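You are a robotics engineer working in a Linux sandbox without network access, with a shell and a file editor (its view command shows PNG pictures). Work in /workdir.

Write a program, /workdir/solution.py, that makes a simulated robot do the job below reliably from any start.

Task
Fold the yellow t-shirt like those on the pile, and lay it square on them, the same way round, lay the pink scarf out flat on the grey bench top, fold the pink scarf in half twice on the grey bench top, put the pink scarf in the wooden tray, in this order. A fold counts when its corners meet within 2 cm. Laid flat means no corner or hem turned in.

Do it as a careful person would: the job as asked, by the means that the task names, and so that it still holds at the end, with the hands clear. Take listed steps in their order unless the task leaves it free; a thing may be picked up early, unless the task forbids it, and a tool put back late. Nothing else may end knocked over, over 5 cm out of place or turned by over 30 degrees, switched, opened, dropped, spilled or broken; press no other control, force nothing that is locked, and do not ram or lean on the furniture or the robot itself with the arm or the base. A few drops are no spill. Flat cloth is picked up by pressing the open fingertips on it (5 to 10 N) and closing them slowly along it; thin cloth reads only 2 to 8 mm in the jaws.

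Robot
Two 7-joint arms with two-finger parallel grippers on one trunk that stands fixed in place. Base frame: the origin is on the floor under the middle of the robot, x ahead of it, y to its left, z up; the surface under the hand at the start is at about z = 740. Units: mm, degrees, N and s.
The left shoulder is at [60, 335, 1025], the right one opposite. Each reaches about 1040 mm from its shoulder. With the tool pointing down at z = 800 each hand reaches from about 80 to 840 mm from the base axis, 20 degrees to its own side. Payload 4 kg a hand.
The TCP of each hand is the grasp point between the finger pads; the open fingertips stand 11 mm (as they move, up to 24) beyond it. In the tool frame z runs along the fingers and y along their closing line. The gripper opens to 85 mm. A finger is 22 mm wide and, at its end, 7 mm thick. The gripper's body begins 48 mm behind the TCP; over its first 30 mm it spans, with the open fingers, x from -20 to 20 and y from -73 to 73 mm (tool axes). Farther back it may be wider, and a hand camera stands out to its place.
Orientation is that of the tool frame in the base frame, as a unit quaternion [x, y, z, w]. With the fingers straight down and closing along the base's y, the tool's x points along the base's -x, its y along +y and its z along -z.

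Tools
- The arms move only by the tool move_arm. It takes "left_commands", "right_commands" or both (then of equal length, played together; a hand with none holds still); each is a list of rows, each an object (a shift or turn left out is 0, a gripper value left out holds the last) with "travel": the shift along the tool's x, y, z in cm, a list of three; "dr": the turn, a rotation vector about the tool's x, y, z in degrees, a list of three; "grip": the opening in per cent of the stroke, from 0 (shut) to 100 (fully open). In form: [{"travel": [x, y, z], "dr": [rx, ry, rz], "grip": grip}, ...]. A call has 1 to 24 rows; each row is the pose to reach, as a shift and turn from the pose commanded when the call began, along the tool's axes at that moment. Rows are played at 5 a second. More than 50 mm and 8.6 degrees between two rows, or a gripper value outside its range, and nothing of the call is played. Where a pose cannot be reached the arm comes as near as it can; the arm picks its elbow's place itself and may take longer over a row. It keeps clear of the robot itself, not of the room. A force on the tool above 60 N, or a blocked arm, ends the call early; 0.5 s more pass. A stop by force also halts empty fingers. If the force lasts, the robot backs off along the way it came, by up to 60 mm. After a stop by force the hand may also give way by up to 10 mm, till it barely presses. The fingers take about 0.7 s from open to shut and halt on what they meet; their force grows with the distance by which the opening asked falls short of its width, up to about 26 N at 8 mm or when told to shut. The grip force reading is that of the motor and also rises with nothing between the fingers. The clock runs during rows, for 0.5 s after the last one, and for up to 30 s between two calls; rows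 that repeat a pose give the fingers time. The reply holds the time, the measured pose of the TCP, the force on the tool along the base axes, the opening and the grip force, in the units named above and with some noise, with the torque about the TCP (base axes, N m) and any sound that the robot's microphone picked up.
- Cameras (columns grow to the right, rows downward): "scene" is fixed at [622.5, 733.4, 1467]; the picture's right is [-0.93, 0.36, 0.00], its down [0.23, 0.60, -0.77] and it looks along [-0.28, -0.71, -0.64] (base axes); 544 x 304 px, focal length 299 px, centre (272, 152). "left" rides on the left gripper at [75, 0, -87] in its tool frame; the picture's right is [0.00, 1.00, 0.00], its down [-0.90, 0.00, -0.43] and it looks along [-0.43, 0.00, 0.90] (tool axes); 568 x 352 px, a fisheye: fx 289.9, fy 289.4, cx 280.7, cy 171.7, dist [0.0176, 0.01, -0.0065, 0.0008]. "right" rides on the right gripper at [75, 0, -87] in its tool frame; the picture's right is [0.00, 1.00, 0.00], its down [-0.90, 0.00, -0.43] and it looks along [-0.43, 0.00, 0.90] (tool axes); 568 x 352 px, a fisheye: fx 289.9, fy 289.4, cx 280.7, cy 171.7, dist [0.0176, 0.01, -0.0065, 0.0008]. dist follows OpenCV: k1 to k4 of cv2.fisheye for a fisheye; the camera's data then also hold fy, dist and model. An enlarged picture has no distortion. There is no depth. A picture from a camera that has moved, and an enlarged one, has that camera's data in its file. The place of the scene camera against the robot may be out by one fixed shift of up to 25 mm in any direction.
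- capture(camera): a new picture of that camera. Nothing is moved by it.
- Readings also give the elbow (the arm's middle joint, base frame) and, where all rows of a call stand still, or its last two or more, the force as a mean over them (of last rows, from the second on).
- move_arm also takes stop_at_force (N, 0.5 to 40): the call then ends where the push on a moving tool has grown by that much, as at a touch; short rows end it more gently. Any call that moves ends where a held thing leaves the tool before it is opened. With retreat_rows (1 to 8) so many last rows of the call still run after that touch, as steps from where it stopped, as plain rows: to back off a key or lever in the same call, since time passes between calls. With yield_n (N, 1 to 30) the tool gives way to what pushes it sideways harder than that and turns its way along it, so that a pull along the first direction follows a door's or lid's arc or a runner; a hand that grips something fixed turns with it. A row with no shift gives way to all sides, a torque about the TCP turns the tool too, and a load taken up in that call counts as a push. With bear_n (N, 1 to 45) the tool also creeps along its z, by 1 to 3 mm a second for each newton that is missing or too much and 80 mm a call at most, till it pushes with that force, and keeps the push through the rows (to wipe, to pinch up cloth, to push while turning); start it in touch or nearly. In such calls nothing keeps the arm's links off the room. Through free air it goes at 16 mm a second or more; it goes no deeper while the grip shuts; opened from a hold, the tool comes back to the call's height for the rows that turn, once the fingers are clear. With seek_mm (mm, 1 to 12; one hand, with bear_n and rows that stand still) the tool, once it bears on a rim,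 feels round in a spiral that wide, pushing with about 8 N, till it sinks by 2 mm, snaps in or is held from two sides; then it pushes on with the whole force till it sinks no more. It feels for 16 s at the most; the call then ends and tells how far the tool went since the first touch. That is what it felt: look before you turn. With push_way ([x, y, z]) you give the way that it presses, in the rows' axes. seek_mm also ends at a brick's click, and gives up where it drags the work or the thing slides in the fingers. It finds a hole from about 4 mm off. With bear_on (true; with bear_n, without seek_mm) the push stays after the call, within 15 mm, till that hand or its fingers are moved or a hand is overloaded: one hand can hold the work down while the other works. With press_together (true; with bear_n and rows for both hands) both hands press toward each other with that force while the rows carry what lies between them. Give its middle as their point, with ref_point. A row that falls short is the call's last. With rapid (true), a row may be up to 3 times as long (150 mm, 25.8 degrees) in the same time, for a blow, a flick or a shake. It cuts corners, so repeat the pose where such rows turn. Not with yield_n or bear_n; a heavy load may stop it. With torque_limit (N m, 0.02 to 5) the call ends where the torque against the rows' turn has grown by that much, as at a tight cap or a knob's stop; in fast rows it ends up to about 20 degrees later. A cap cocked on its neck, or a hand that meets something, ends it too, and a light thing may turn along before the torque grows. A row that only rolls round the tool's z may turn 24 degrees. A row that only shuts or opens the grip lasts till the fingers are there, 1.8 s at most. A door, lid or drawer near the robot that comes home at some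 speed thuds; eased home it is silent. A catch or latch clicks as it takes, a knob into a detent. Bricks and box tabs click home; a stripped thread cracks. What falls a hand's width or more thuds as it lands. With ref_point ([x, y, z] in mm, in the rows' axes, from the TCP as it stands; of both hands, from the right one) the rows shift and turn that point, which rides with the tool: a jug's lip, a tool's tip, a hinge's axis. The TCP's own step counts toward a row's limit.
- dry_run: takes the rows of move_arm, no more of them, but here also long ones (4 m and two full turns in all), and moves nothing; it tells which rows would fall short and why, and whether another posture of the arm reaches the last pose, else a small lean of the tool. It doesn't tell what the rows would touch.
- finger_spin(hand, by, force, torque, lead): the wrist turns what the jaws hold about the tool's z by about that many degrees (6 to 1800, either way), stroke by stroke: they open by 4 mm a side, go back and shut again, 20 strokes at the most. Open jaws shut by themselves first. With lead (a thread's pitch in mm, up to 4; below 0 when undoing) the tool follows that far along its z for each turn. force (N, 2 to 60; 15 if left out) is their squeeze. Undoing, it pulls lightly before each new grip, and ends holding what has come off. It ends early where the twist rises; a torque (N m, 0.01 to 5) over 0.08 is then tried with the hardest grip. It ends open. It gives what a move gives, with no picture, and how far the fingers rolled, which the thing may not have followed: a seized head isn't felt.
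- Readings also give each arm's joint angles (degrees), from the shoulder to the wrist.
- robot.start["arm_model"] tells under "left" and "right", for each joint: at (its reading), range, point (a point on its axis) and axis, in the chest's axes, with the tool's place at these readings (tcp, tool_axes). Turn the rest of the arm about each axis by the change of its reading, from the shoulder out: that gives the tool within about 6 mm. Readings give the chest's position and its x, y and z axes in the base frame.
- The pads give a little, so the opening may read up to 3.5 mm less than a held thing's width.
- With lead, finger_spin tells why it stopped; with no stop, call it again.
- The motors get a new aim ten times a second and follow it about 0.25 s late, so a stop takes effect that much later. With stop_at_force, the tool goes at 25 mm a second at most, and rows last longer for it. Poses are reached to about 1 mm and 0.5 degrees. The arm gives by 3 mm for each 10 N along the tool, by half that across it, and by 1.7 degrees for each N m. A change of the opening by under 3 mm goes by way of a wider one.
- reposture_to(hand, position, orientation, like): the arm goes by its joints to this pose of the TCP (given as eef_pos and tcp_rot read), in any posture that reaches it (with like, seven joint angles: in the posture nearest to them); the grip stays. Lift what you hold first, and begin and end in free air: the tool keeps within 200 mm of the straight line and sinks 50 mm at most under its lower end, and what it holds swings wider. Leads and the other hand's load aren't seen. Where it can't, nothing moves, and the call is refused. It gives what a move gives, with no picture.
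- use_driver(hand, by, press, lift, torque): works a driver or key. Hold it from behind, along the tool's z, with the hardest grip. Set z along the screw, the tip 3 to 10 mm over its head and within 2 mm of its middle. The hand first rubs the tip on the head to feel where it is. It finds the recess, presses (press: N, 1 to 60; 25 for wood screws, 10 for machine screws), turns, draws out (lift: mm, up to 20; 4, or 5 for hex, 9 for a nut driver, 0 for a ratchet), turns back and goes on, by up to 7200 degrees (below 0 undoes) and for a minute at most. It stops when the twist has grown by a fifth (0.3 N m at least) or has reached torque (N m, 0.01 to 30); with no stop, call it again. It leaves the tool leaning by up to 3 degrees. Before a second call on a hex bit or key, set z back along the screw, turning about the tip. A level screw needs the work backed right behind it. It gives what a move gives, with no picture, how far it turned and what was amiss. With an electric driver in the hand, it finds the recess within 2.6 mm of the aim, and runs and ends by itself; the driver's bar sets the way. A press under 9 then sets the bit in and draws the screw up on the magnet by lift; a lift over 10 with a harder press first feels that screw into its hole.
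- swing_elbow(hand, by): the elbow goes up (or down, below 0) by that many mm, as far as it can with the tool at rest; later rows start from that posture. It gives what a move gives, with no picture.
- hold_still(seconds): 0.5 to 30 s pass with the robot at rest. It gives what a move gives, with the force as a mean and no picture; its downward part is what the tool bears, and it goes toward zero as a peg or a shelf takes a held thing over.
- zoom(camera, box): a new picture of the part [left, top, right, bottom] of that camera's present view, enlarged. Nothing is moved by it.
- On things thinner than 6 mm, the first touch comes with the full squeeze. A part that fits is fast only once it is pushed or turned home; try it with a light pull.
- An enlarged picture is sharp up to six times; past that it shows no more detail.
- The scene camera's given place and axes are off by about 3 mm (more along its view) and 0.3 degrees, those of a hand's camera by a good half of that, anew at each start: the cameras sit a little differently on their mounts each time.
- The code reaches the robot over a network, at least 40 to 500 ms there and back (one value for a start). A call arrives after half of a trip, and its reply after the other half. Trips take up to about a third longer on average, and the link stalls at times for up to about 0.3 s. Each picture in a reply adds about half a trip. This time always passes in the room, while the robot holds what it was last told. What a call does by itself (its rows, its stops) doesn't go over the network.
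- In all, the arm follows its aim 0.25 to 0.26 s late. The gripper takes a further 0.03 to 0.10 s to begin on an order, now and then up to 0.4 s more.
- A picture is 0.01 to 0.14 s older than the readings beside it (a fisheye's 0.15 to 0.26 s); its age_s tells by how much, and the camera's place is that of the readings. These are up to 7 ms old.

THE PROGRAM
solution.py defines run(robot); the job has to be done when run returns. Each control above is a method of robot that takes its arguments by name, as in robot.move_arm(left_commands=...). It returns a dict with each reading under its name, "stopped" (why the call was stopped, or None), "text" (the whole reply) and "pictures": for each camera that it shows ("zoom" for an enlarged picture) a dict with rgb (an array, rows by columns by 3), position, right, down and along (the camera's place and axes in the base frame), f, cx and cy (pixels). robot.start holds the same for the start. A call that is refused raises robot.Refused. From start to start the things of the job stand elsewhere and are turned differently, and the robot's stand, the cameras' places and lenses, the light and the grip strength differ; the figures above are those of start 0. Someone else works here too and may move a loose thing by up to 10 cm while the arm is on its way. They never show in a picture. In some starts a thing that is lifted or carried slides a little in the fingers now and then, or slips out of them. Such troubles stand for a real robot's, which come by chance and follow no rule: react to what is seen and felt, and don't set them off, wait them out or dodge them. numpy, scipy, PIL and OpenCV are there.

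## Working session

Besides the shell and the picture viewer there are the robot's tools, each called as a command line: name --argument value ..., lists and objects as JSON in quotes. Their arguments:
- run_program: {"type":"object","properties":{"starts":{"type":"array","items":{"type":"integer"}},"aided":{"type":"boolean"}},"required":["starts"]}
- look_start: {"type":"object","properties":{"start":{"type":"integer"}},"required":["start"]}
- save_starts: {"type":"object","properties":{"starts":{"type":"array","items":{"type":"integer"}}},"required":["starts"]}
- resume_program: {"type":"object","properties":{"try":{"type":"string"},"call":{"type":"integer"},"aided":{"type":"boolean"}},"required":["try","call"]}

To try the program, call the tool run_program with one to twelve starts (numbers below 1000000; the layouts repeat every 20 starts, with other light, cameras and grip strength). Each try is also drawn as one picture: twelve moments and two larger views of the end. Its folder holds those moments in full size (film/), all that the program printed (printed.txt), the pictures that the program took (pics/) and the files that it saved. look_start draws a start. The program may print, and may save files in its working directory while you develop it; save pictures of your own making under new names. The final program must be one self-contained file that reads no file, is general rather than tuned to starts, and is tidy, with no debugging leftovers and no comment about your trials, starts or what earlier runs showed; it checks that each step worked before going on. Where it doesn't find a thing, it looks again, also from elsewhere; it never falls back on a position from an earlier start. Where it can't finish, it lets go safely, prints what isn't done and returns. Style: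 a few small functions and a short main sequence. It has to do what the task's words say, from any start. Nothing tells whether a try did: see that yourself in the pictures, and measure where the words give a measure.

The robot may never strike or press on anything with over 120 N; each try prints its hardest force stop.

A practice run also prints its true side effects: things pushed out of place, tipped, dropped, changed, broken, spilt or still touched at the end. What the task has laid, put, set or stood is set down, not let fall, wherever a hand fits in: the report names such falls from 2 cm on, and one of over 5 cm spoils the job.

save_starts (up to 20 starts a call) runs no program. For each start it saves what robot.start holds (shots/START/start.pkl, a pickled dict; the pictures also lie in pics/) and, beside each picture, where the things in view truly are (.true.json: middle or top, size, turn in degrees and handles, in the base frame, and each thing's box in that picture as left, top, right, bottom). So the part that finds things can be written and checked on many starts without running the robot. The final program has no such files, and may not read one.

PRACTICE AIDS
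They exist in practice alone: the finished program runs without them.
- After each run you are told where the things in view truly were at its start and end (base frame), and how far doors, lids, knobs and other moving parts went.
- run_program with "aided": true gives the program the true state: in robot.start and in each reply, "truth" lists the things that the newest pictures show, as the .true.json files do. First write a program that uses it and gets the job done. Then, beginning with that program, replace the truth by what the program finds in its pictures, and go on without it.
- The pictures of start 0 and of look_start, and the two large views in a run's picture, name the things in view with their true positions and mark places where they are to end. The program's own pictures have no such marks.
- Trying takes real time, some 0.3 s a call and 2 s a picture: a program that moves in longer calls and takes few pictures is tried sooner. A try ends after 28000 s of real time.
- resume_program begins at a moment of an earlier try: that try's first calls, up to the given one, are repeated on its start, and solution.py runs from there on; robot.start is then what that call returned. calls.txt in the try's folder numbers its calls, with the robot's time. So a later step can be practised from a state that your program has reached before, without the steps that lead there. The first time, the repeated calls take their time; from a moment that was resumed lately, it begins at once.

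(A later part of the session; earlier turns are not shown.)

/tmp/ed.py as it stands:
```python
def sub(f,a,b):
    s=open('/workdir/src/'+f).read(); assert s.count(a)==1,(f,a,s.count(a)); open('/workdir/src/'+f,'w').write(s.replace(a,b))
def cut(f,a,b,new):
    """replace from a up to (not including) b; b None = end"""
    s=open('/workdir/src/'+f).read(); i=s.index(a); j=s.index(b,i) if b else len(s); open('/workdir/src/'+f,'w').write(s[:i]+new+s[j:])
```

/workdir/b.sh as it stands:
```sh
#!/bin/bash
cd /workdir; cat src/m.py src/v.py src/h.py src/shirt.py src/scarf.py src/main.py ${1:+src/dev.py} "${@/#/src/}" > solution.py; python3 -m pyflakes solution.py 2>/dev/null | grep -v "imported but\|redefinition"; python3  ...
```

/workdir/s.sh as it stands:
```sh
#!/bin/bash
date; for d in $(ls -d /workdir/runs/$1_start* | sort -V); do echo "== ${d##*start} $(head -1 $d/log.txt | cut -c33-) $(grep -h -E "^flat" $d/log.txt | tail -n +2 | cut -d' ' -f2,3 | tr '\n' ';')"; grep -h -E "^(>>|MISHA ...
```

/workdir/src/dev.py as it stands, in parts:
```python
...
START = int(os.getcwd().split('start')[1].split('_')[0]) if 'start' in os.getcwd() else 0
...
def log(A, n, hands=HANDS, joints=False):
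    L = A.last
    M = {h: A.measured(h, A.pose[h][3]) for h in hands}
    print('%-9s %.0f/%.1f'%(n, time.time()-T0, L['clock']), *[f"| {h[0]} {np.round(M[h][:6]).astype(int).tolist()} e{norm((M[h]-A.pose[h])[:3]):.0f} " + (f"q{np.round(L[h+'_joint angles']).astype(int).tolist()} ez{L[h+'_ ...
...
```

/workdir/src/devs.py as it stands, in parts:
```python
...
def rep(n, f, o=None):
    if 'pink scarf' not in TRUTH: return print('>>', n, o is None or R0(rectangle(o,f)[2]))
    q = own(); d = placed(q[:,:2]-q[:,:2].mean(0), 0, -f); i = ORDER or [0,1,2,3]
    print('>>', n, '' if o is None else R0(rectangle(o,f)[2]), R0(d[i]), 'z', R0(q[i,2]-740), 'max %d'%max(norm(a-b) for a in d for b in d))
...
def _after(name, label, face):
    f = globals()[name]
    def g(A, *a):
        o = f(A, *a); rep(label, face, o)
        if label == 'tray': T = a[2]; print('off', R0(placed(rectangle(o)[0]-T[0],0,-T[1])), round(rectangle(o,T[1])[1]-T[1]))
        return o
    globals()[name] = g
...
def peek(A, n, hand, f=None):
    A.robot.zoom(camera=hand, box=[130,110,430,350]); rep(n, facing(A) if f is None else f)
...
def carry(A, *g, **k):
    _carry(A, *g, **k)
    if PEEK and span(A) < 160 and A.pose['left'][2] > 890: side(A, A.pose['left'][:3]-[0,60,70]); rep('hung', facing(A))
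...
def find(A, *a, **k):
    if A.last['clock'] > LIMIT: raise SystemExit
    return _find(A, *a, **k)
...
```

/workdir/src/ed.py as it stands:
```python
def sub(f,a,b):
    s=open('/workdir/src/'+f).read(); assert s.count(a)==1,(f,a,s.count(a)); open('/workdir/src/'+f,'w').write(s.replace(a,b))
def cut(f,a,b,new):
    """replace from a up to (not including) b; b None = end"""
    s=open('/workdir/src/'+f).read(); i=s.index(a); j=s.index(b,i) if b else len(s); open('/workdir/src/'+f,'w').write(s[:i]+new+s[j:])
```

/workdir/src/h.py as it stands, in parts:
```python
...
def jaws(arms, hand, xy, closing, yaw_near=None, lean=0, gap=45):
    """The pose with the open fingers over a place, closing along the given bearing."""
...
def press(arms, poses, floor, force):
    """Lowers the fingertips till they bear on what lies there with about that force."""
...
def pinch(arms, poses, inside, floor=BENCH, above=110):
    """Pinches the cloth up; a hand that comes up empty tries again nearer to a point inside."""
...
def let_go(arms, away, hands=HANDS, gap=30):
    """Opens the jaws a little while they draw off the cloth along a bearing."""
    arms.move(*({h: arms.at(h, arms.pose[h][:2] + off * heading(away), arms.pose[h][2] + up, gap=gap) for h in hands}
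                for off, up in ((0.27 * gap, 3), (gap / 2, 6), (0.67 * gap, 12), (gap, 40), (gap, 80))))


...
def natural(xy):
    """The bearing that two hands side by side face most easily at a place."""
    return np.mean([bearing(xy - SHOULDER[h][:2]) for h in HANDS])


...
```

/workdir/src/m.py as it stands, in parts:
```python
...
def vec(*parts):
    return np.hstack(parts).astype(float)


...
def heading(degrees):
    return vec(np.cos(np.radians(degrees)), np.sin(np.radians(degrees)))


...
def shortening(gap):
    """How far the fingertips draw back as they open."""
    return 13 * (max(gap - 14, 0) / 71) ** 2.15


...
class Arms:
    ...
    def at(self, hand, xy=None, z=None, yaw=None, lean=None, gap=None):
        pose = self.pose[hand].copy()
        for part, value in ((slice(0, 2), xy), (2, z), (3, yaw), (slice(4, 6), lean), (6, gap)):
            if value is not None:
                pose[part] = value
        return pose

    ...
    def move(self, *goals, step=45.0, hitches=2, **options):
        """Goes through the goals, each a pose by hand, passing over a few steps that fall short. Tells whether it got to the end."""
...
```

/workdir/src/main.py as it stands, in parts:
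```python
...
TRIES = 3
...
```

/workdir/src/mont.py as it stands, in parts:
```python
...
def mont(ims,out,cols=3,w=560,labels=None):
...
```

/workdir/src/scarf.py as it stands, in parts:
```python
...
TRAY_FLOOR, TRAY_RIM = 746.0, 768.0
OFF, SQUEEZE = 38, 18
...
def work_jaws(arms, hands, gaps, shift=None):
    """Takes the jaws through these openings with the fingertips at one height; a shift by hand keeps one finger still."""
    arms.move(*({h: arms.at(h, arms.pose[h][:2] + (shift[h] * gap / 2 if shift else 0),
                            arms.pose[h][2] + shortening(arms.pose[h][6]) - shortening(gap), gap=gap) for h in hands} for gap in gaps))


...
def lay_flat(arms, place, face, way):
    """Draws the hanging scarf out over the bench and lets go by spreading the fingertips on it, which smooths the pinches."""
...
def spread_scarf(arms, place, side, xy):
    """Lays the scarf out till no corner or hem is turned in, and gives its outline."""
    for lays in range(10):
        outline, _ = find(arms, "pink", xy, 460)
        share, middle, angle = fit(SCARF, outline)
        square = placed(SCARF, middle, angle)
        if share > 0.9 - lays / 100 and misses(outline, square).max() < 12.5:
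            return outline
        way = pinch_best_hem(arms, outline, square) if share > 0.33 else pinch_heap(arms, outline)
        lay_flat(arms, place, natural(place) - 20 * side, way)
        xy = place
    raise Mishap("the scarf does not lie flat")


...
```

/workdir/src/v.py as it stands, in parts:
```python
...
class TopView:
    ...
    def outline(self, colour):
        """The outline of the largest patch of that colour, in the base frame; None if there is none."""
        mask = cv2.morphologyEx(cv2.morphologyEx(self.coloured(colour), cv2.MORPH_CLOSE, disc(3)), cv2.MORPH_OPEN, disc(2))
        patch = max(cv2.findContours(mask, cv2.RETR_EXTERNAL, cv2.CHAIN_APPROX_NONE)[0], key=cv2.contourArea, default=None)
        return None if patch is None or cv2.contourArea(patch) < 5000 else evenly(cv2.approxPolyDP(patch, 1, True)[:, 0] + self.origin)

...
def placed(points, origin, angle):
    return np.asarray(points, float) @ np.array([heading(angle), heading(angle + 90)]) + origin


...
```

```bash
cd /workdir; grep -v truth runs/032_start101/log.txt | cut -c1-200; ls runs/032_start101/pics; cat src/tools.py
```

```text
Tue Dec 22 23:39:39 2026 variant 
   pic 4 zoom right
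>> half [339,171] [[-166,2],[-169,-1],[167,1],[167,-2]] z [1,1,1,4] max 335
shut      308/132.4 | r [509, -190, 742, -123, 0, 0] e3 F[0, 0, 4] w2.8 el54 q-122
carry     336/135.4 | r [492, -217, 759, -123, 0, 0] e1 F[0, 0, 1] w2.8 el49 q-121
   pic 12 zoom left
>> arch  [[-141,1],[-144,0],[143,1],[141,-2]] z [2,1,1,4] max 286
work_jaws_shut 362/138.0 | l [564, -107, 748, 57, 0, 0] e1 F[0, 0, 0] w3.2 el38 q-90 | r [492, -217, 759, -123, 0, 0] e1 F[1, 0, 0] w2.8 el49 q-121
   pic 14 zoom left
>> shut  [[-130,0],[-133,0],[132,1],[132,-1]] z [2,1,1,4] max 265
carry     404/142.2 | l [771, -58, 925, 90, 19, -11] e3 F[0, 0, 0] w3.2 el27 q-113 | r [771, -185, 917, -90, 8, 2] e2 F[0, 0, 0] w2.8 el18 q-98
   pic 16 capture scene
   pic 17 zoom scene
>> hung  [[-12,5],[-4,-4],[4,1],[12,-3]] z [58,51,55,64] max 24
carry     453/147.1 | l [478, -55, 754, 90, 30, 0] e1 F[0, 0, 3] w3.2 el132 q-135 | r [478, -185, 751, -90, 30, 0] e1 F[-1, 0, 0] w2.8 el56 q-112
let_go    466/148.8 | l [448, -56, 833, 90, 30, 0] e1 F[1, 0, 0] w30.4 el142 q-136 | r [447, -185, 831, -90, 30, 0] e1 F[0, 0, 0] w30.3 el70 q-104
   pic 21 zoom left
>> fold2 [172,172] [[-9,4],[0,2],[4,0],[4,-6]] z [1,3,5,6] max 16
Tue Dec 22 23:43:01 2026
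071_zoom.json
071_zoom.png
075_zoom.json
075_zoom.png
085_zoom.json
085_zoom.png
088_zoom.json
088_zoom.png
090_scene.json
090_scene.png
091_zoom.json
091_zoom.png
096_zoom.json
096_zoom.png
import sys,json,glob,os,pickle,time
sys.path.insert(0,'/workdir/src')
exec(open('/workdir/src/m.py').read()+open('/workdir/src/v.py').read()+open('/workdir/src/shirt.py').read())
SCARF = 166 * np.array([[-1, 1], [-1, -1], [1, -1], [1, 1]])
from mont import mont
def load(p):
    c={k:(np.array(v) if isinstance(v,list) else v) for k,v in json.load(open(p[:-4]+'.json')).items()}
    c['rgb']=cv2.imread(p)[...,::-1].copy(); return c
def ortho(c,x0,x1,y0,y1,z=743,res=1.0,grid=True,lines=(),pts=()):
    """far side up, robot's left at left"""
    X,Y=np.mgrid[x1:x0:-res,y1:y0:-res]; uv=project(c,np.stack([X,Y,X*0+z],-1)).astype(np.float32)
    im=cv2.remap(c['rgb'],uv[...,0],uv[...,1],cv2.INTER_CUBIC)[...,::-1].copy()
    px=lambda p:np.int32(np.round(np.stack([(y1-np.asarray(p)[...,1])/res,(x1-np.asarray(p)[...,0])/res],-1)))
    if grid:
        for x in range(int(np.ceil(x0/100))*100,int(x1),100):
            cv2.putText(im,str(x),(0,int((x1-x)/res)+4),0,.35,(0,0,255))
            for y in range(int(np.ceil(y0/100))*100,int(y1),100):
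                cv2.circle(im,tuple(px((x,y)).tolist()),1,(0,0,255),-1); cv2.putText(im,str(y),(int((y1-y)/res)-12,im.shape[0]-3),0,.35,(0,0,255))
    C=[(255,0,0),(0,255,0),(0,0,255),(255,0,255),(255,255,0)]
    for i,l in enumerate(lines):
        if l is not None: cv2.polylines(im,[px(l)],True,C[i%5],1)
    for i,p in enumerate(pts): cv2.circle(im,tuple(px(np.asarray(p)[:2]).tolist()),4,C[i%5],1)
    return im
def zooms(d, scene=False):
    s=np.array(json.load(open(d+'/pics/000_scene.json'))['position']) if os.path.exists(d+'/pics/000_scene.json') else np.array([622,733,1467])
    return [p for p in sorted(glob.glob(d+'/pics/*zoom.png')) if (norm(json.load(open(p[:-4]+'.json'))['position']-s)<100)==scene]
def dirs(run,starts):
    return sorted(glob.glob(f'/workdir/runs/{run}_start*'),key=lambda d:int(d.split('start')[1])) if starts=='all' else [f'/workdir/runs/{run}_start{s}' for s in starts.split(',')]
```

```bash
cd /workdir; cat src/mont.py; cat > src/raw.py <<'E'
"""raw.py cols files...: montage of raw pictures"""
import sys,cv2
sys.path.insert(0,'/workdir/src')
from mont import mont
cols=int(sys.argv[1]); f=sys.argv[2:]
mont([cv2.imread(x) for x in f],'/workdir/v/m.png',cols,1500//cols,[x.split('/')[-3][:14]+x.split('/')[-1][:3] for x in f])
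E
P=runs/032_start101/pics; python3 src/raw.py 2 $P/085_zoom.png $P/088_zoom.png $P/091_zoom.png $P/096_zoom.png
```

```text
import sys,cv2,numpy as np,os
def mont(ims,out,cols=3,w=560,labels=None):
    T=[]
    for i,im in enumerate(ims):
        lab=labels[i] if labels else (os.path.basename(im) if isinstance(im,str) else '')
        if isinstance(im,str): im=cv2.imread(im)
        im=cv2.resize(im,(w,int(im.shape[0]*w/im.shape[1])),interpolation=cv2.INTER_AREA)
        cv2.putText(im,lab,(3,13),0,0.45,(0,0,0),3);cv2.putText(im,lab,(3,13),0,0.45,(255,255,255),1);T.append(im)
    R=[]
    for i in range(0,len(T),cols):
        r=T[i:i+cols];h=max(t.shape[0] for t in r)
        row=np.zeros((h,w*min(cols,len(T)),3),np.uint8)
        for j,t in enumerate(r): row[:t.shape[0],j*w:(j+1)*w]=t
        R.append(row)
    cv2.imwrite(out,np.vstack(R))
if __name__=='__main__':
    mont(sys.argv[3:],'/workdir/v/m.png',int(sys.argv[1]),int(sys.argv[2]))
```

View /workdir/v/m.png

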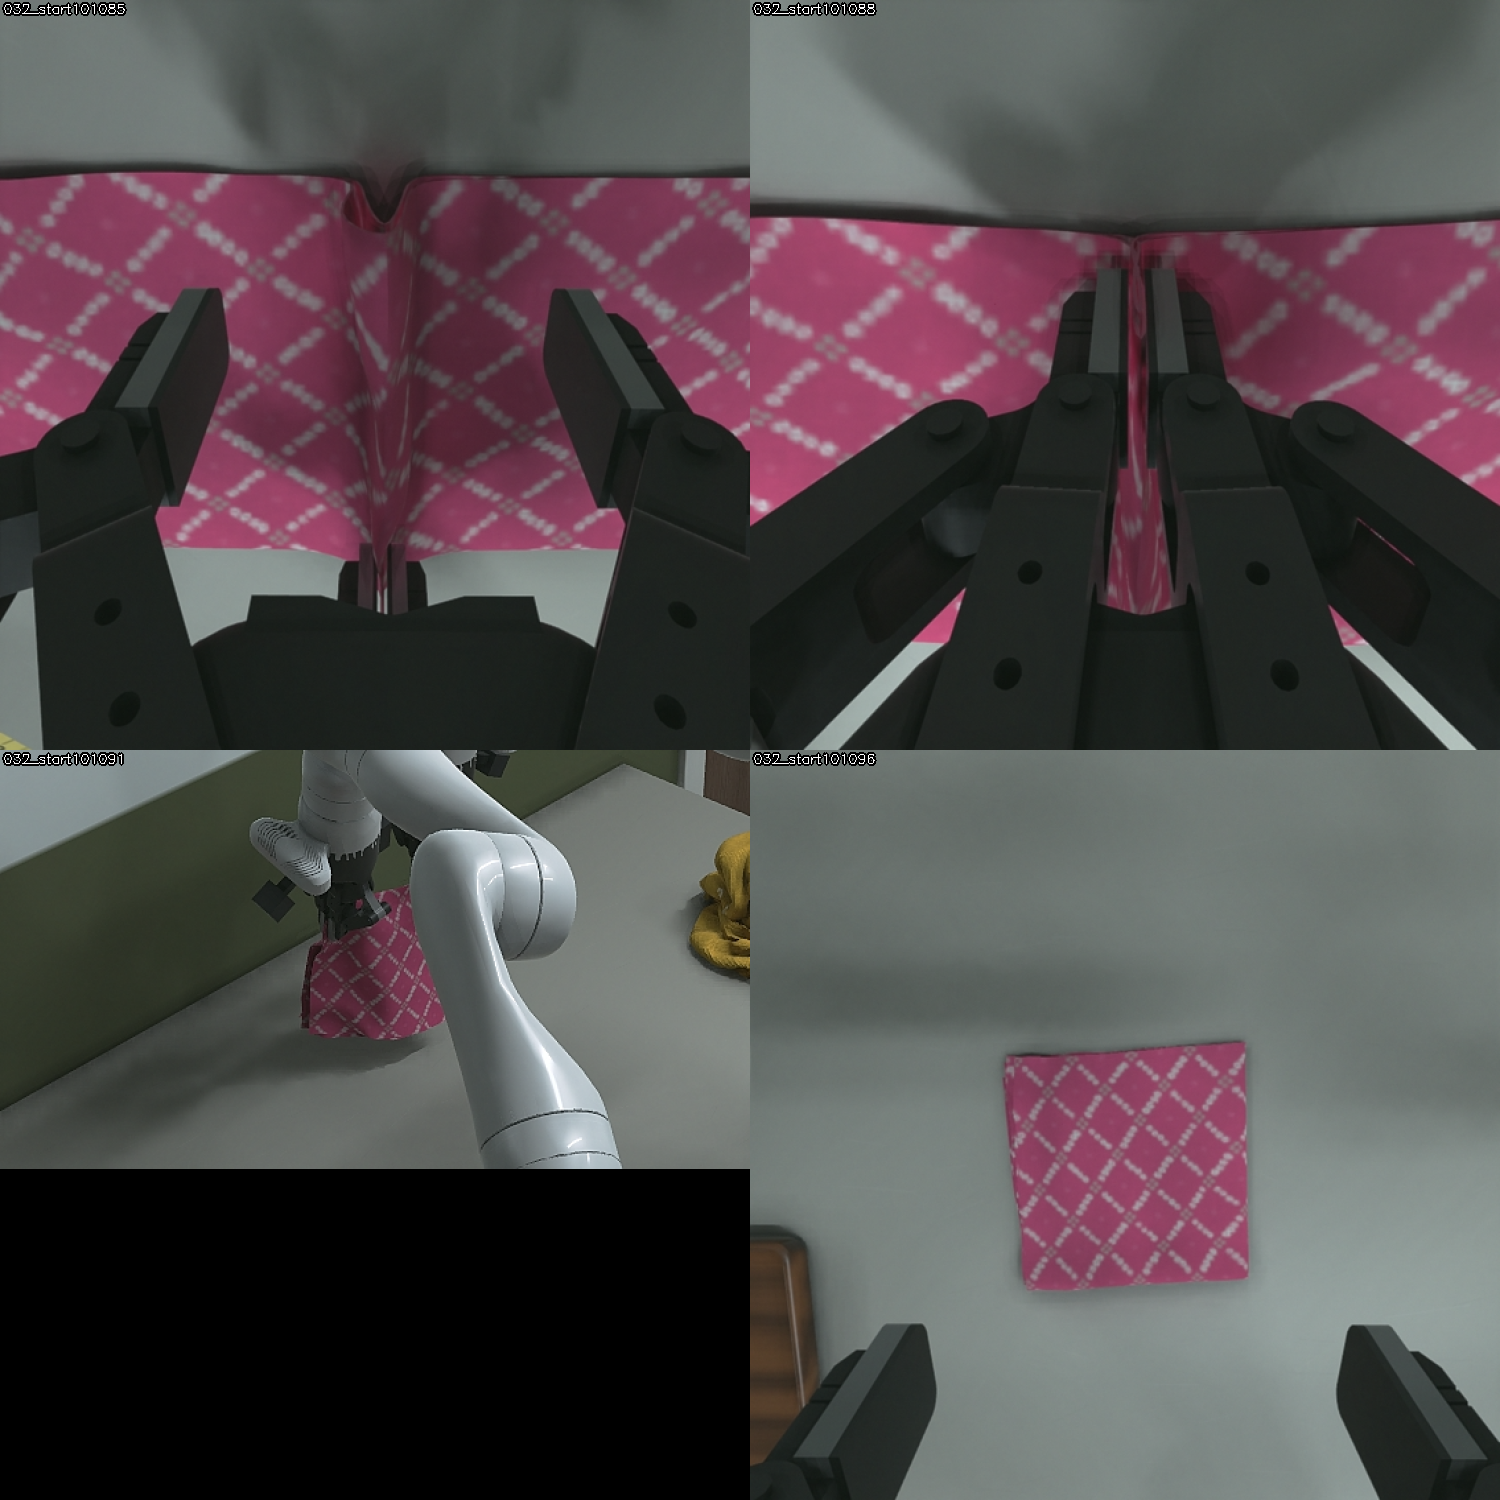

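```bash
cd /workdir; ./s.sh 030 | grep "^==" | cut -c1-220; ./s.sh 031 | grep "^==" | cut -c1-220; cat /tmp/t3.py
```

```text
== 60  25 26 0 0.86 [10,6,31,6];0.87 [13,9,5,8];0.87 [9,9,3,12];0.84 [32,3,9,7];
== 61  38 26 1 0.77 [6,7,52,5];0.96 [6,3,2,6];
== 62  25 18 2 0.65 [10,12,59,7];0.90 [6,4,7,8];
== 63  38 18 0 0.80 [7,6,52,5];0.97 [6,2,2,2];
== 64  25 26 1 0.71 [8,8,52,5];0.92 [9,3,5,8];
== 65  38 26 2 0.80 [9,5,53,6];0.96 [5,4,2,4];
== 66  25 18 0 0.71 [9,7,57,4];0.96 [7,1,3,5];
== 67  38 18 1 0.73 [8,6,49,5];0.97 [5,1,2,2];
== 68  25 26 2 0.95 [7,7,4,5];
== 69  38 26 0 0.84 [9,24,7,6];0.97 [3,5,4,3];
== 70  25 18 1 0.72 [6,7,49,6];0.95 [4,1,0,4];
== 76  38 18 2 0.74 [7,8,59,5];0.89 [12,5,5,7];
== 88  (38, 1) 0.91 [5,2,26,4];0.97 [2,5,1,3];
== 94  (38, 1) 0.72 [6,7,53,4];0.90 [10,6,6,14];0.92 [4,9,14,5];0.91 [11,9,12,2];
== 95  (48, 2) 0.91 [9,7,6,7];
== 96  (38, 0) 0.72 [7,7,51,5];0.86 [8,6,33,4];0.95 [3,18,8,1];0.91 [25,10,3,2];0.90 [22,12,3,5];0.91 [24,10,3,4];0.89 [25,10,4,5];0.90 [25,11,3,6];0.91 [23,11,3,3];
== 97  (48, 1) 0.85 [8,3,49,5];0.88 [3,4,43,5];0.96 [5,1,3,4];
== 98  (38, 2) 0.71 [7,10,53,6];0.83 [32,3,2,9];0.89 [16,8,9,7];0.95 [6,2,8,3];
== 99  (48, 0) 0.96 [8,5,3,4];
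== 101  (48, 2) 0.77 [8,7,51,5];0.95 [6,4,1,6];
== 102  (38, 0) 0.69 [7,8,52,8];0.93 [4,3,3,14];0.96 [4,4,5,6];
== 103  (48, 1) 0.87 [10,6,17,7];0.94 [6,4,3,8];
== 105  (48, 0) 0.78 [11,4,56,6];0.94 [6,5,4,9];
== 128  (38, 2) 0.89 [6,7,28,5];0.96 [2,5,7,2];
exec(open('/workdir/src/tools.py').read())
from fake import Fake
os.chdir('/tmp/start2'); os.system('rm -f log.txt')
R='/workdir/runs/'; a=zooms(R+'026_start3'); 
pics=[load(a[i]) for i in (0,1,2,3,4,5,8,10,0,10,0,11,0,11,12,12)]
exec(open("/workdir/solution.py").read())
TRUTH['pink scarf']=dict(own_corners=[[676.0, 250.0, 741.0], [706.0, 364.0, 741.0], [545.0, 371.0, 741.0], [535.0, 169.0, 741.0]],top_z=0,lies_open=1)
run(Fake(0,pics))
```

```bash
cd /workdir; python3 - <<'E'
exec(open('src/ed.py').read())
sub('scarf.py','lay_flat(arms, place, natural(place) - 20 * side, way)\n','lay_flat(arms, place, natural(place) - 20 * side, -way if lays % 4 == 3 else way)\n')
sub('scarf.py','"""Lays the scarf out till no corner or hem is turned in, and gives its outline."""','"""Lays the scarf out, now and then on its other face, till no corner or hem is turned in; gives its outline."""')
E
cat > src/e28.py <<'E'
K = START % 12
def shirt_to_pile(*a): pass
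SCOOP, REL, TILT = K%2, K//2%2, 10*(K<6)
VARIANT = dict(scoop=SCOOP, rel=REL, tilt=TILT); TRIES = 1
FOLLOW = [None]
_shut0 = shut
def shut(arms, hands):
    if FOLLOW[0] is None: return _shut0(arms, hands)
    p = arms.pose['left']; shift = vec(FOLLOW[0]*p[6]/2, shortening(p[6]))
    arms.move(*({'left': vec(p[:3] + min(part, 1)*shift + [0,0,0.3*i], p[3:6], 0)} for i, part in enumerate((0.5,0.95,1,1,1,1,1))))
    log(arms, 'scoop', ['left'])
def put_in_tray(arms, side, packet, tray):
    middle, face, size = packet
    rep('beside', face)
    if SCOOP: FOLLOW[0] = heading(face)
    pinch(arms, {"left": jaws(arms, "left", placed([15 - size[0] / 2, -OFF * side], middle, face), face, 0, 2 * heading(face))}, middle, above=70)
    FOLLOW[0] = None
    peek(arms, 'lifted', 'left', face)
    yaw = arms.pose["left"][3] + tray[1] - face
    path = ((138, 79), (62, 74), (2, 49), (-48, 26), (-68, 11))
    if REL: path = path[:-1] + ((-70, 20),)
    carry(arms, *({"left": arms.at("left", placed([ahead, (6 - OFF) * side], *tray[:2]), TRAY_FLOOR + z, yaw, 0)} for ahead, z in path), step=25)
    if REL:
        press(arms, {'left': arms.pose['left']}, TRAY_FLOOR + 3, 4)
        work_jaws(arms, ['left'], range(9, 46, 9))
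        arms.move({'left': arms.at('left', z=TRAY_FLOOR + 80)})
    else:
        let_go(arms, tray[1] + 180, ["left"], 20)
    return find(arms, "pink", tray[0], 300, hand="left", z=TRAY_FLOOR + 4)[0]
_after('put_in_tray','tray',-90)
E
./b.sh devs.py e28.py; timeout 300 python3 /tmp/t3.py; tail -12 /tmp/start2/log.txt | cut -c1-160
```

```text
>> beside  [[120,-81],[120,-81],[120,-81],[120,-81]] z [1,1,1,1] max 259
shut      4/142.2 | l [322, 67, 742, 0, 0, -2] e0 F[0, 0, 7] w3.0 el-78 q147
pinch     4/143.5 | l [322, 67, 800, 0, 0, -2] e0 F[0, 0, 7] w3.0 el-78 q147
   pic 96 zoom left
>> lifted  [[120,-81],[120,-81],[120,-81],[120,-81]] z [1,1,1,1] max 259
carry     4/146.8 | l [335, 313, 766, 0, 0, 0] e0 F[0, 0, 7] w3.0 el-10 q147
   pic 106 zoom left
>> tray [176,167] [[120,-81],[120,-81],[120,-81],[120,-81]] z [1,1,1,1] max 259
off [249,-5] 0
MISHAP the scarf is not inside the tray
Not done: put the folded scarf in the tray (the scarf is not inside the tray).
Tue Dec 22 23:44:06 2026
```

run_program --starts '[108,109,110,111,112,113,114,115,116,117,118,119]' --aided true

```text
start 108: the program ran to its end; ended at 183 s after 89 calls; force stops 0; side effects: none; picture: runs/033_start108/film.png
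truly, at the start (base frame, mm): yellow t-shirt middle [615.0, -284.0, 774.0], its own corners (two of the hem, then the upper outer ends) [[677.0, -286.0, 742.0], [621.0, -285.0, 741.0], [580.0, -188.0, 741.0], [669.0, -366.0, 741.0]], the middle of its top edge [530.0, -268.0, 745.0], 20% lying open; pink scarf middle [643.0, 584.0, 757.0], its own corners [[676.0, 550.0, 741.0], [706.0, 663.0, 741.0], [545.0, 671.0, 741.0], [535.0, 469.0, 741.0]], 37% lying open; grey bench top top [598.0, 140.0, 740.0], turned 90.0 degrees; wooden tray top [361.0, 516.0, 746.0], turned -89.0 degrees; wooden tray middle [361.0, 516.0, 754.0], turned -89.0 degrees; folded teal t-shirt middle [367.0, -264.0, 771.0], turned -101.0 degrees; folded green t-shirt middle [377.0, -267.0, 750.0], turned -103.0 degrees
truly, at the end (base frame, mm): yellow t-shirt middle [615.0, -284.0, 774.0], its own corners (two of the hem, then the upper outer ends) [[677.0, -286.0, 742.0], [621.0, -285.0, 741.0], [580.0, -188.0, 741.0], [669.0, -366.0, 741.0]], the middle of its top edge [530.0, -268.0, 745.0], 20% lying open; pink scarf middle [608.0, 81.0, 758.0], its own corners [[534.0, 102.0, 741.0], [507.0, 26.0, 742.0], [675.0, 73.0, 763.0], [568.0, 99.0, 751.0]], 18% lying open; grey bench top top [598.0, 140.0, 740.0], turned 90.0 degrees; wooden tray top [361.0, 516.0, 746.0], turned -89.0 degrees; wooden tray middle [361.0, 516.0, 754.0], turned -89.0 degrees

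start 109: the program ran to its end; ended at 273 s after 137 calls; force stops 0; side effects: none; picture: runs/033_start109/film.png
truly, at the start (base frame, mm): yellow t-shirt middle [622.0, -576.0, 774.0], its own corners (two of the hem, then the upper outer ends) [[559.0, -574.0, 742.0], [615.0, -574.0, 741.0], [656.0, -672.0, 741.0], [568.0, -494.0, 741.0]], the middle of its top edge [706.0, -592.0, 745.0], 20% lying open; pink scarf middle [643.0, 284.0, 757.0], its own corners [[676.0, 250.0, 741.0], [706.0, 364.0, 741.0], [545.0, 371.0, 741.0], [535.0, 169.0, 741.0]], 37% lying open; grey bench top top [598.0, -160.0, 740.0], turned 90.0 degrees; wooden tray top [363.0, 240.0, 746.0], turned -90.0 degrees; wooden tray middle [363.0, 240.0, 754.0], turned -90.0 degrees; folded teal t-shirt middle [379.0, -557.0, 771.0], turned -92.0 degrees; folded green t-shirt middle [389.0, -556.0, 750.0], turned -95.0 degrees
truly, at the end (base frame, mm): yellow t-shirt middle [622.0, -576.0, 774.0], its own corners (two of the hem, then the upper outer ends) [[559.0, -574.0, 742.0], [615.0, -574.0, 741.0], [656.0, -672.0, 741.0], [568.0, -494.0, 741.0]], the middle of its top edge [706.0, -592.0, 745.0], 20% lying open; pink scarf middle [356.0, 236.0, 749.0], its own corners [[413.0, 144.0, 752.0], [416.0, 140.0, 748.0], [418.0, 142.0, 747.0], [422.0, 146.0, 747.0]], 26% lying open; grey bench top top [598.0, -160.0, 740.0], turned 90.0 degrees; wooden tray top [363.0, 240.0, 746.0], turned -90.0 degrees; wooden tray middle [363.0, 240.0, 754.0], turned -90.0 degrees

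start 110: the program ran to its end; ended at 196 s after 101 calls; force stops 0; side effects: none; picture: runs/033_start110/film.png
truly, at the start (base frame, mm): yellow t-shirt middle [621.0, -576.0, 774.0], its own corners (two of the hem, then the upper outer ends) [[559.0, -574.0, 742.0], [615.0, -575.0, 741.0], [656.0, -672.0, 741.0], [567.0, -494.0, 741.0]], the middle of its top edge [706.0, -592.0, 745.0], 20% lying open; pink scarf middle [643.0, 284.0, 757.0], its own corners [[676.0, 250.0, 741.0], [706.0, 363.0, 741.0], [545.0, 371.0, 741.0], [535.0, 169.0, 741.0]], 37% lying open; grey bench top top [598.0, -160.0, 740.0], turned 90.0 degrees; wooden tray top [363.0, 240.0, 746.0], turned -90.0 degrees; wooden tray middle [363.0, 240.0, 754.0], turned -90.0 degrees
truly, at the end (base frame, mm): yellow t-shirt middle [621.0, -576.0, 774.0], its own corners (two of the hem, then the upper outer ends) [[559.0, -574.0, 742.0], [615.0, -575.0, 741.0], [656.0, -672.0, 741.0], [567.0, -494.0, 741.0]], the middle of its top edge [706.0, -592.0, 745.0], 20% lying open; pink scarf middle [357.0, 246.0, 748.0], its own corners [[422.0, 153.0, 750.0], [419.0, 151.0, 752.0], [421.0, 161.0, 760.0], [425.0, 157.0, 747.0]], 26% lying open; grey bench top top [598.0, -160.0, 740.0], turned 90.0 degrees; wooden tray top [363.0, 240.0, 746.0], turned -90.0 degrees; wooden tray middle [363.0, 240.0, 754.0], turned -90.0 degrees

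start 111: the program ran to its end; ended at 136 s after 61 calls; force stops 0; side effects: none; picture: runs/033_start111/film.png
truly, at the start (base frame, mm): yellow t-shirt middle [622.0, -576.0, 774.0], its own corners (two of the hem, then the upper outer ends) [[559.0, -574.0, 742.0], [615.0, -574.0, 741.0], [656.0, -672.0, 741.0], [568.0, -494.0, 741.0]], the middle of its top edge [706.0, -592.0, 745.0], 20% lying open; pink scarf middle [643.0, 284.0, 757.0], its own corners [[676.0, 250.0, 741.0], [706.0, 364.0, 741.0], [545.0, 371.0, 741.0], [535.0, 169.0, 741.0]], 37% lying open; grey bench top top [598.0, -160.0, 740.0], turned 90.0 degrees; wooden tray top [363.0, 240.0, 746.0], turned -90.0 degrees; wooden tray middle [363.0, 240.0, 754.0], turned -90.0 degrees
truly, at the end (base frame, mm): yellow t-shirt middle [622.0, -576.0, 774.0], its own corners (two of the hem, then the upper outer ends) [[559.0, -574.0, 742.0], [615.0, -574.0, 741.0], [656.0, -672.0, 741.0], [568.0, -494.0, 741.0]], the middle of its top edge [706.0, -592.0, 745.0], 20% lying open; pink scarf middle [543.0, -113.0, 744.0], its own corners [[649.0, -56.0, 741.0], [622.0, -35.0, 741.0], [587.0, -14.0, 741.0], [604.0, -23.0, 741.0]], 30% lying open; grey bench top top [598.0, -160.0, 740.0], turned 90.0 degrees; wooden tray top [363.0, 240.0, 746.0], turned -90.0 degrees; folded teal t-shirt middle [365.0, -619.0, 771.0], turned -79.0 degrees; folded green t-shirt middle [376.0, -607.0, 750.0], turned -82.0 degrees; wooden tray middle [363.0, 240.0, 754.0], turned -90.0 degrees

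start 112: the program ran to its end; ended at 199 s after 95 calls; force stops 0; side effects: none; picture: runs/033_start112/film.png
truly, at the start (base frame, mm): yellow t-shirt middle [621.0, -576.0, 774.0], its own corners (two of the hem, then the upper outer ends) [[559.0, -574.0, 742.0], [615.0, -575.0, 741.0], [656.0, -672.0, 741.0], [567.0, -494.0, 741.0]], the middle of its top edge [706.0, -592.0, 745.0], 20% lying open; pink scarf middle [643.0, 284.0, 757.0], its own corners [[676.0, 250.0, 741.0], [706.0, 363.0, 741.0], [545.0, 371.0, 741.0], [535.0, 169.0, 741.0]], 37% lying open; grey bench top top [598.0, -160.0, 740.0], turned 90.0 degrees; wooden tray top [363.0, 240.0, 746.0], turned -90.0 degrees; wooden tray middle [363.0, 240.0, 754.0], turned -90.0 degrees; folded teal t-shirt middle [373.0, -515.0, 771.0], turned -80.0 degrees; folded green t-shirt middle [384.0, -503.0, 750.0], turned -83.0 degrees
truly, at the end (base frame, mm): yellow t-shirt middle [621.0, -576.0, 774.0], its own corners (two of the hem, then the upper outer ends) [[559.0, -574.0, 742.0], [615.0, -575.0, 741.0], [656.0, -672.0, 741.0], [567.0, -494.0, 741.0]], the middle of its top edge [706.0, -592.0, 745.0], 20% lying open; pink scarf middle [362.0, 236.0, 749.0], its own corners [[427.0, 145.0, 749.0], [427.0, 144.0, 750.0], [425.0, 146.0, 757.0], [430.0, 147.0, 747.0]], 26% lying open; grey bench top top [598.0, -160.0, 740.0], turned 90.0 degrees; wooden tray top [363.0, 240.0, 746.0], turned -90.0 degrees; wooden tray middle [363.0, 240.0, 754.0], turned -90.0 degrees

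start 113: the program ran to its end; ended at 290 s after 120 calls; force stops 0; side effects: none; picture: runs/033_start113/film.png
truly, at the start (base frame, mm): yellow t-shirt middle [621.0, -576.0, 774.0], its own corners (two of the hem, then the upper outer ends) [[559.0, -574.0, 742.0], [615.0, -575.0, 741.0], [656.0, -672.0, 741.0], [567.0, -494.0, 741.0]], the middle of its top edge [706.0, -592.0, 745.0], 20% lying open; pink scarf middle [643.0, 284.0, 757.0], its own corners [[676.0, 250.0, 741.0], [706.0, 363.0, 741.0], [545.0, 371.0, 741.0], [535.0, 169.0, 741.0]], 37% lying open; grey bench top top [598.0, -160.0, 740.0], turned 90.0 degrees; wooden tray top [363.0, 240.0, 746.0], turned -90.0 degrees; wooden tray middle [363.0, 240.0, 754.0], turned -90.0 degrees; folded teal t-shirt middle [339.0, -569.0, 771.0], turned -86.0 degrees; folded green t-shirt middle [351.0, -563.0, 750.0], turned -89.0 degrees
truly, at the end (base frame, mm): yellow t-shirt middle [621.0, -576.0, 774.0], its own corners (two of the hem, then the upper outer ends) [[559.0, -574.0, 742.0], [615.0, -575.0, 741.0], [656.0, -672.0, 741.0], [567.0, -494.0, 741.0]], the middle of its top edge [706.0, -592.0, 745.0], 20% lying open; pink scarf middle [563.0, -147.0, 749.0], its own corners [[586.0, -18.0, 744.0], [639.0, -61.0, 741.0], [656.0, -109.0, 763.0], [585.0, -203.0, 741.0]], 32% lying open; grey bench top top [598.0, -160.0, 740.0], turned 90.0 degrees; wooden tray top [363.0, 240.0, 746.0], turned -90.0 degrees; folded teal t-shirt middle [339.0, -569.0, 771.0], turned -86.0 degrees; folded green t-shirt middle [351.0, -563.0, 750.0], turned -89.0 degrees; wooden tray middle [363.0, 240.0, 754.0], turned -90.0 degrees

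start 114: the program ran to its end; ended at 235 s after 98 calls; force stops 0; side effects: none; picture: runs/033_start114/film.png
truly, at the start (base frame, mm): yellow t-shirt middle [622.0, -576.0, 774.0], its own corners (two of the hem, then the upper outer ends) [[559.0, -574.0, 742.0], [615.0, -574.0, 741.0], [656.0, -672.0, 741.0], [568.0, -494.0, 741.0]], the middle of its top edge [706.0, -592.0, 745.0], 20% lying open; pink scarf middle [643.0, 284.0, 757.0], its own corners [[676.0, 250.0, 741.0], [706.0, 364.0, 741.0], [545.0, 371.0, 741.0], [535.0, 169.0, 741.0]], 37% lying open; grey bench top top [598.0, -160.0, 740.0], turned 90.0 degrees; wooden tray top [363.0, 240.0, 746.0], turned -90.0 degrees; wooden tray middle [363.0, 240.0, 754.0], turned -90.0 degrees
truly, at the end (base frame, mm): yellow t-shirt middle [622.0, -576.0, 774.0], its own corners (two of the hem, then the upper outer ends) [[559.0, -574.0, 742.0], [615.0, -574.0, 741.0], [656.0, -672.0, 741.0], [568.0, -494.0, 741.0]], the middle of its top edge [706.0, -592.0, 745.0], 20% lying open; pink scarf middle [359.0, 247.0, 749.0], its own corners [[423.0, 154.0, 749.0], [421.0, 153.0, 750.0], [416.0, 159.0, 758.0], [424.0, 156.0, 747.0]], 26% lying open; grey bench top top [598.0, -160.0, 740.0], turned 90.0 degrees; wooden tray top [363.0, 240.0, 746.0], turned -90.0 degrees; wooden tray middle [363.0, 240.0, 754.0], turned -90.0 degrees

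start 115: the program ran to its end; ended at 168 s after 79 calls; force stops 0; side effects: none; picture: runs/033_start115/film.png
truly, at the start (base frame, mm): yellow t-shirt middle [622.0, -576.0, 774.0], its own corners (two of the hem, then the upper outer ends) [[559.0, -574.0, 742.0], [615.0, -574.0, 741.0], [656.0, -672.0, 741.0], [568.0, -494.0, 741.0]], the middle of its top edge [706.0, -592.0, 745.0], 20% lying open; pink scarf middle [643.0, 284.0, 757.0], its own corners [[676.0, 250.0, 741.0], [706.0, 364.0, 741.0], [545.0, 371.0, 741.0], [535.0, 169.0, 741.0]], 37% lying open; grey bench top top [598.0, -160.0, 740.0], turned 90.0 degrees; wooden tray top [363.0, 240.0, 746.0], turned -90.0 degrees; wooden tray middle [363.0, 240.0, 754.0], turned -90.0 degrees; folded teal t-shirt middle [345.0, -618.0, 771.0], turned -84.0 degrees; folded green t-shirt middle [357.0, -609.0, 750.0], turned -87.0 degrees
truly, at the end (base frame, mm): yellow t-shirt middle [622.0, -576.0, 774.0], its own corners (two of the hem, then the upper outer ends) [[559.0, -574.0, 742.0], [615.0, -574.0, 741.0], [656.0, -672.0, 741.0], [568.0, -494.0, 741.0]], the middle of its top edge [706.0, -592.0, 745.0], 20% lying open; pink scarf middle [561.0, -153.0, 746.0], its own corners [[666.0, -98.0, 741.0], [685.0, -255.0, 741.0], [615.0, -35.0, 744.0], [599.0, -36.0, 741.0]], 36% lying open; grey bench top top [598.0, -160.0, 740.0], turned 90.0 degrees; wooden tray top [363.0, 240.0, 746.0], turned -90.0 degrees; folded teal t-shirt middle [345.0, -618.0, 771.0], turned -84.0 degrees; wooden tray middle [363.0, 240.0, 754.0], turned -90.0 degrees; folded green t-shirt middle [357.0, -609.0, 750.0], turned -87.0 degrees

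start 116: the program ran to its end; ended at 313 s after 151 calls; force stops 0; side effects: none; picture: runs/033_start116/film.png
truly, at the start (base frame, mm): yellow t-shirt middle [622.0, -476.0, 774.0], its own corners (two of the hem, then the upper outer ends) [[559.0, -474.0, 742.0], [615.0, -474.0, 741.0], [656.0, -572.0, 741.0], [567.0, -394.0, 741.0]], the middle of its top edge [706.0, -492.0, 745.0], 20% lying open; pink scarf middle [643.0, 384.0, 757.0], its own corners [[676.0, 350.0, 741.0], [706.0, 464.0, 741.0], [545.0, 471.0, 741.0], [535.0, 269.0, 741.0]], 37% lying open; grey bench top top [598.0, -60.0, 740.0], turned 90.0 degrees; wooden tray top [361.0, 345.0, 746.0], turned -87.0 degrees; wooden tray middle [361.0, 345.0, 754.0], turned -87.0 degrees; folded teal t-shirt middle [371.0, -436.0, 771.0], turned -101.0 degrees; folded green t-shirt middle [381.0, -438.0, 750.0], turned -104.0 degrees
truly, at the end (base frame, mm): yellow t-shirt middle [622.0, -476.0, 774.0], its own corners (two of the hem, then the upper outer ends) [[559.0, -474.0, 742.0], [615.0, -474.0, 741.0], [656.0, -572.0, 741.0], [567.0, -394.0, 741.0]], the middle of its top edge [706.0, -492.0, 745.0], 20% lying open; pink scarf middle [356.0, 346.0, 748.0], its own corners [[424.0, 257.0, 748.0], [423.0, 260.0, 752.0], [417.0, 251.0, 754.0], [419.0, 252.0, 749.0]], 26% lying open; grey bench top top [598.0, -60.0, 740.0], turned 90.0 degrees; wooden tray top [361.0, 345.0, 746.0], turned -87.0 degrees; wooden tray middle [361.0, 345.0, 754.0], turned -87.0 degrees; folded teal t-shirt middle [371.0, -436.0, 771.0], turned -101.0 degrees; folded green t-shirt middle [381.0, -438.0, 750.0], turned -104.0 degrees

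start 117: the program ran to its end; ended at 153 s after 68 calls; force stops 0; side effects: none; picture: runs/033_start117/film.png
truly, at the start (base frame, mm): yellow t-shirt middle [621.0, -576.0, 774.0], its own corners (two of the hem, then the upper outer ends) [[559.0, -574.0, 742.0], [615.0, -575.0, 741.0], [656.0, -672.0, 741.0], [567.0, -494.0, 741.0]], the middle of its top edge [706.0, -592.0, 745.0], 20% lying open; pink scarf middle [643.0, 284.0, 757.0], its own corners [[676.0, 250.0, 741.0], [706.0, 363.0, 741.0], [545.0, 371.0, 741.0], [535.0, 169.0, 741.0]], 37% lying open; grey bench top top [598.0, -160.0, 740.0], turned 90.0 degrees; wooden tray top [363.0, 240.0, 746.0], turned -90.0 degrees; wooden tray middle [363.0, 240.0, 754.0], turned -90.0 degrees
truly, at the end (base frame, mm): yellow t-shirt middle [621.0, -576.0, 774.0], its own corners (two of the hem, then the upper outer ends) [[559.0, -574.0, 742.0], [615.0, -575.0, 741.0], [656.0, -672.0, 741.0], [567.0, -494.0, 741.0]], the middle of its top edge [706.0, -592.0, 745.0], 20% lying open; pink scarf middle [628.0, -171.0, 759.0], its own corners [[662.0, -153.0, 742.0], [564.0, -137.0, 742.0], [552.0, -183.0, 741.0], [582.0, -258.0, 741.0]], 17% lying open; grey bench top top [598.0, -160.0, 740.0], turned 90.0 degrees; wooden tray top [363.0, 240.0, 746.0], turned -90.0 degrees; wooden tray middle [363.0, 240.0, 754.0], turned -90.0 degrees

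start 118: the program ran to its end; ended at 214 s after 100 calls; force stops 0; side effects: none; picture: runs/033_start118/film.png
truly, at the start (base frame, mm): yellow t-shirt middle [622.0, -576.0, 774.0], its own corners (two of the hem, then the upper outer ends) [[559.0, -574.0, 742.0], [615.0, -574.0, 741.0], [656.0, -672.0, 741.0], [568.0, -494.0, 741.0]], the middle of its top edge [706.0, -592.0, 745.0], 20% lying open; pink scarf middle [643.0, 284.0, 757.0], its own corners [[676.0, 250.0, 741.0], [706.0, 364.0, 741.0], [545.0, 371.0, 741.0], [535.0, 169.0, 741.0]], 37% lying open; grey bench top top [598.0, -160.0, 740.0], turned 90.0 degrees; wooden tray top [363.0, 240.0, 746.0], turned -90.0 degrees; wooden tray middle [363.0, 240.0, 754.0], turned -90.0 degrees
truly, at the end (base frame, mm): yellow t-shirt middle [622.0, -576.0, 774.0], its own corners (two of the hem, then the upper outer ends) [[559.0, -574.0, 742.0], [615.0, -574.0, 741.0], [656.0, -672.0, 741.0], [568.0, -494.0, 741.0]], the middle of its top edge [706.0, -592.0, 745.0], 20% lying open; pink scarf middle [354.0, 239.0, 749.0], its own corners [[402.0, 136.0, 750.0], [400.0, 135.0, 752.0], [415.0, 154.0, 752.0], [406.0, 141.0, 747.0]], 26% lying open; grey bench top top [598.0, -160.0, 740.0], turned 90.0 degrees; wooden tray top [363.0, 240.0, 746.0], turned -90.0 degrees; wooden tray middle [363.0, 240.0, 754.0], turned -90.0 degrees

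start 119: the program ran to its end; ended at 237 s after 99 calls; force stops 0; side effects: none; picture: runs/033_start119/film.png
truly, at the start (base frame, mm): yellow t-shirt middle [622.0, -476.0, 774.0], its own corners (two of the hem, then the upper outer ends) [[559.0, -474.0, 742.0], [615.0, -474.0, 741.0], [656.0, -572.0, 741.0], [567.0, -394.0, 741.0]], the middle of its top edge [706.0, -492.0, 745.0], 20% lying open; pink scarf middle [643.0, 384.0, 757.0], its own corners [[676.0, 350.0, 741.0], [706.0, 464.0, 741.0], [545.0, 471.0, 741.0], [535.0, 269.0, 741.0]], 37% lying open; grey bench top top [598.0, -60.0, 740.0], turned 90.0 degrees; wooden tray top [363.0, 339.0, 746.0], turned -92.0 degrees; wooden tray middle [363.0, 339.0, 754.0], turned -92.0 degrees
truly, at the end (base frame, mm): yellow t-shirt middle [622.0, -476.0, 774.0], its own corners (two of the hem, then the upper outer ends) [[559.0, -474.0, 742.0], [615.0, -474.0, 741.0], [656.0, -572.0, 741.0], [567.0, -394.0, 741.0]], the middle of its top edge [706.0, -492.0, 745.0], 20% lying open; pink scarf middle [361.0, 332.0, 749.0], its own corners [[426.0, 238.0, 747.0], [424.0, 236.0, 750.0], [422.0, 258.0, 760.0], [431.0, 246.0, 747.0]], 26% lying open; grey bench top top [598.0, -60.0, 740.0], turned 90.0 degrees; wooden tray top [363.0, 339.0, 746.0], turned -92.0 degrees; wooden tray middle [363.0, 339.0, 754.0], turned -92.0 degrees
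```

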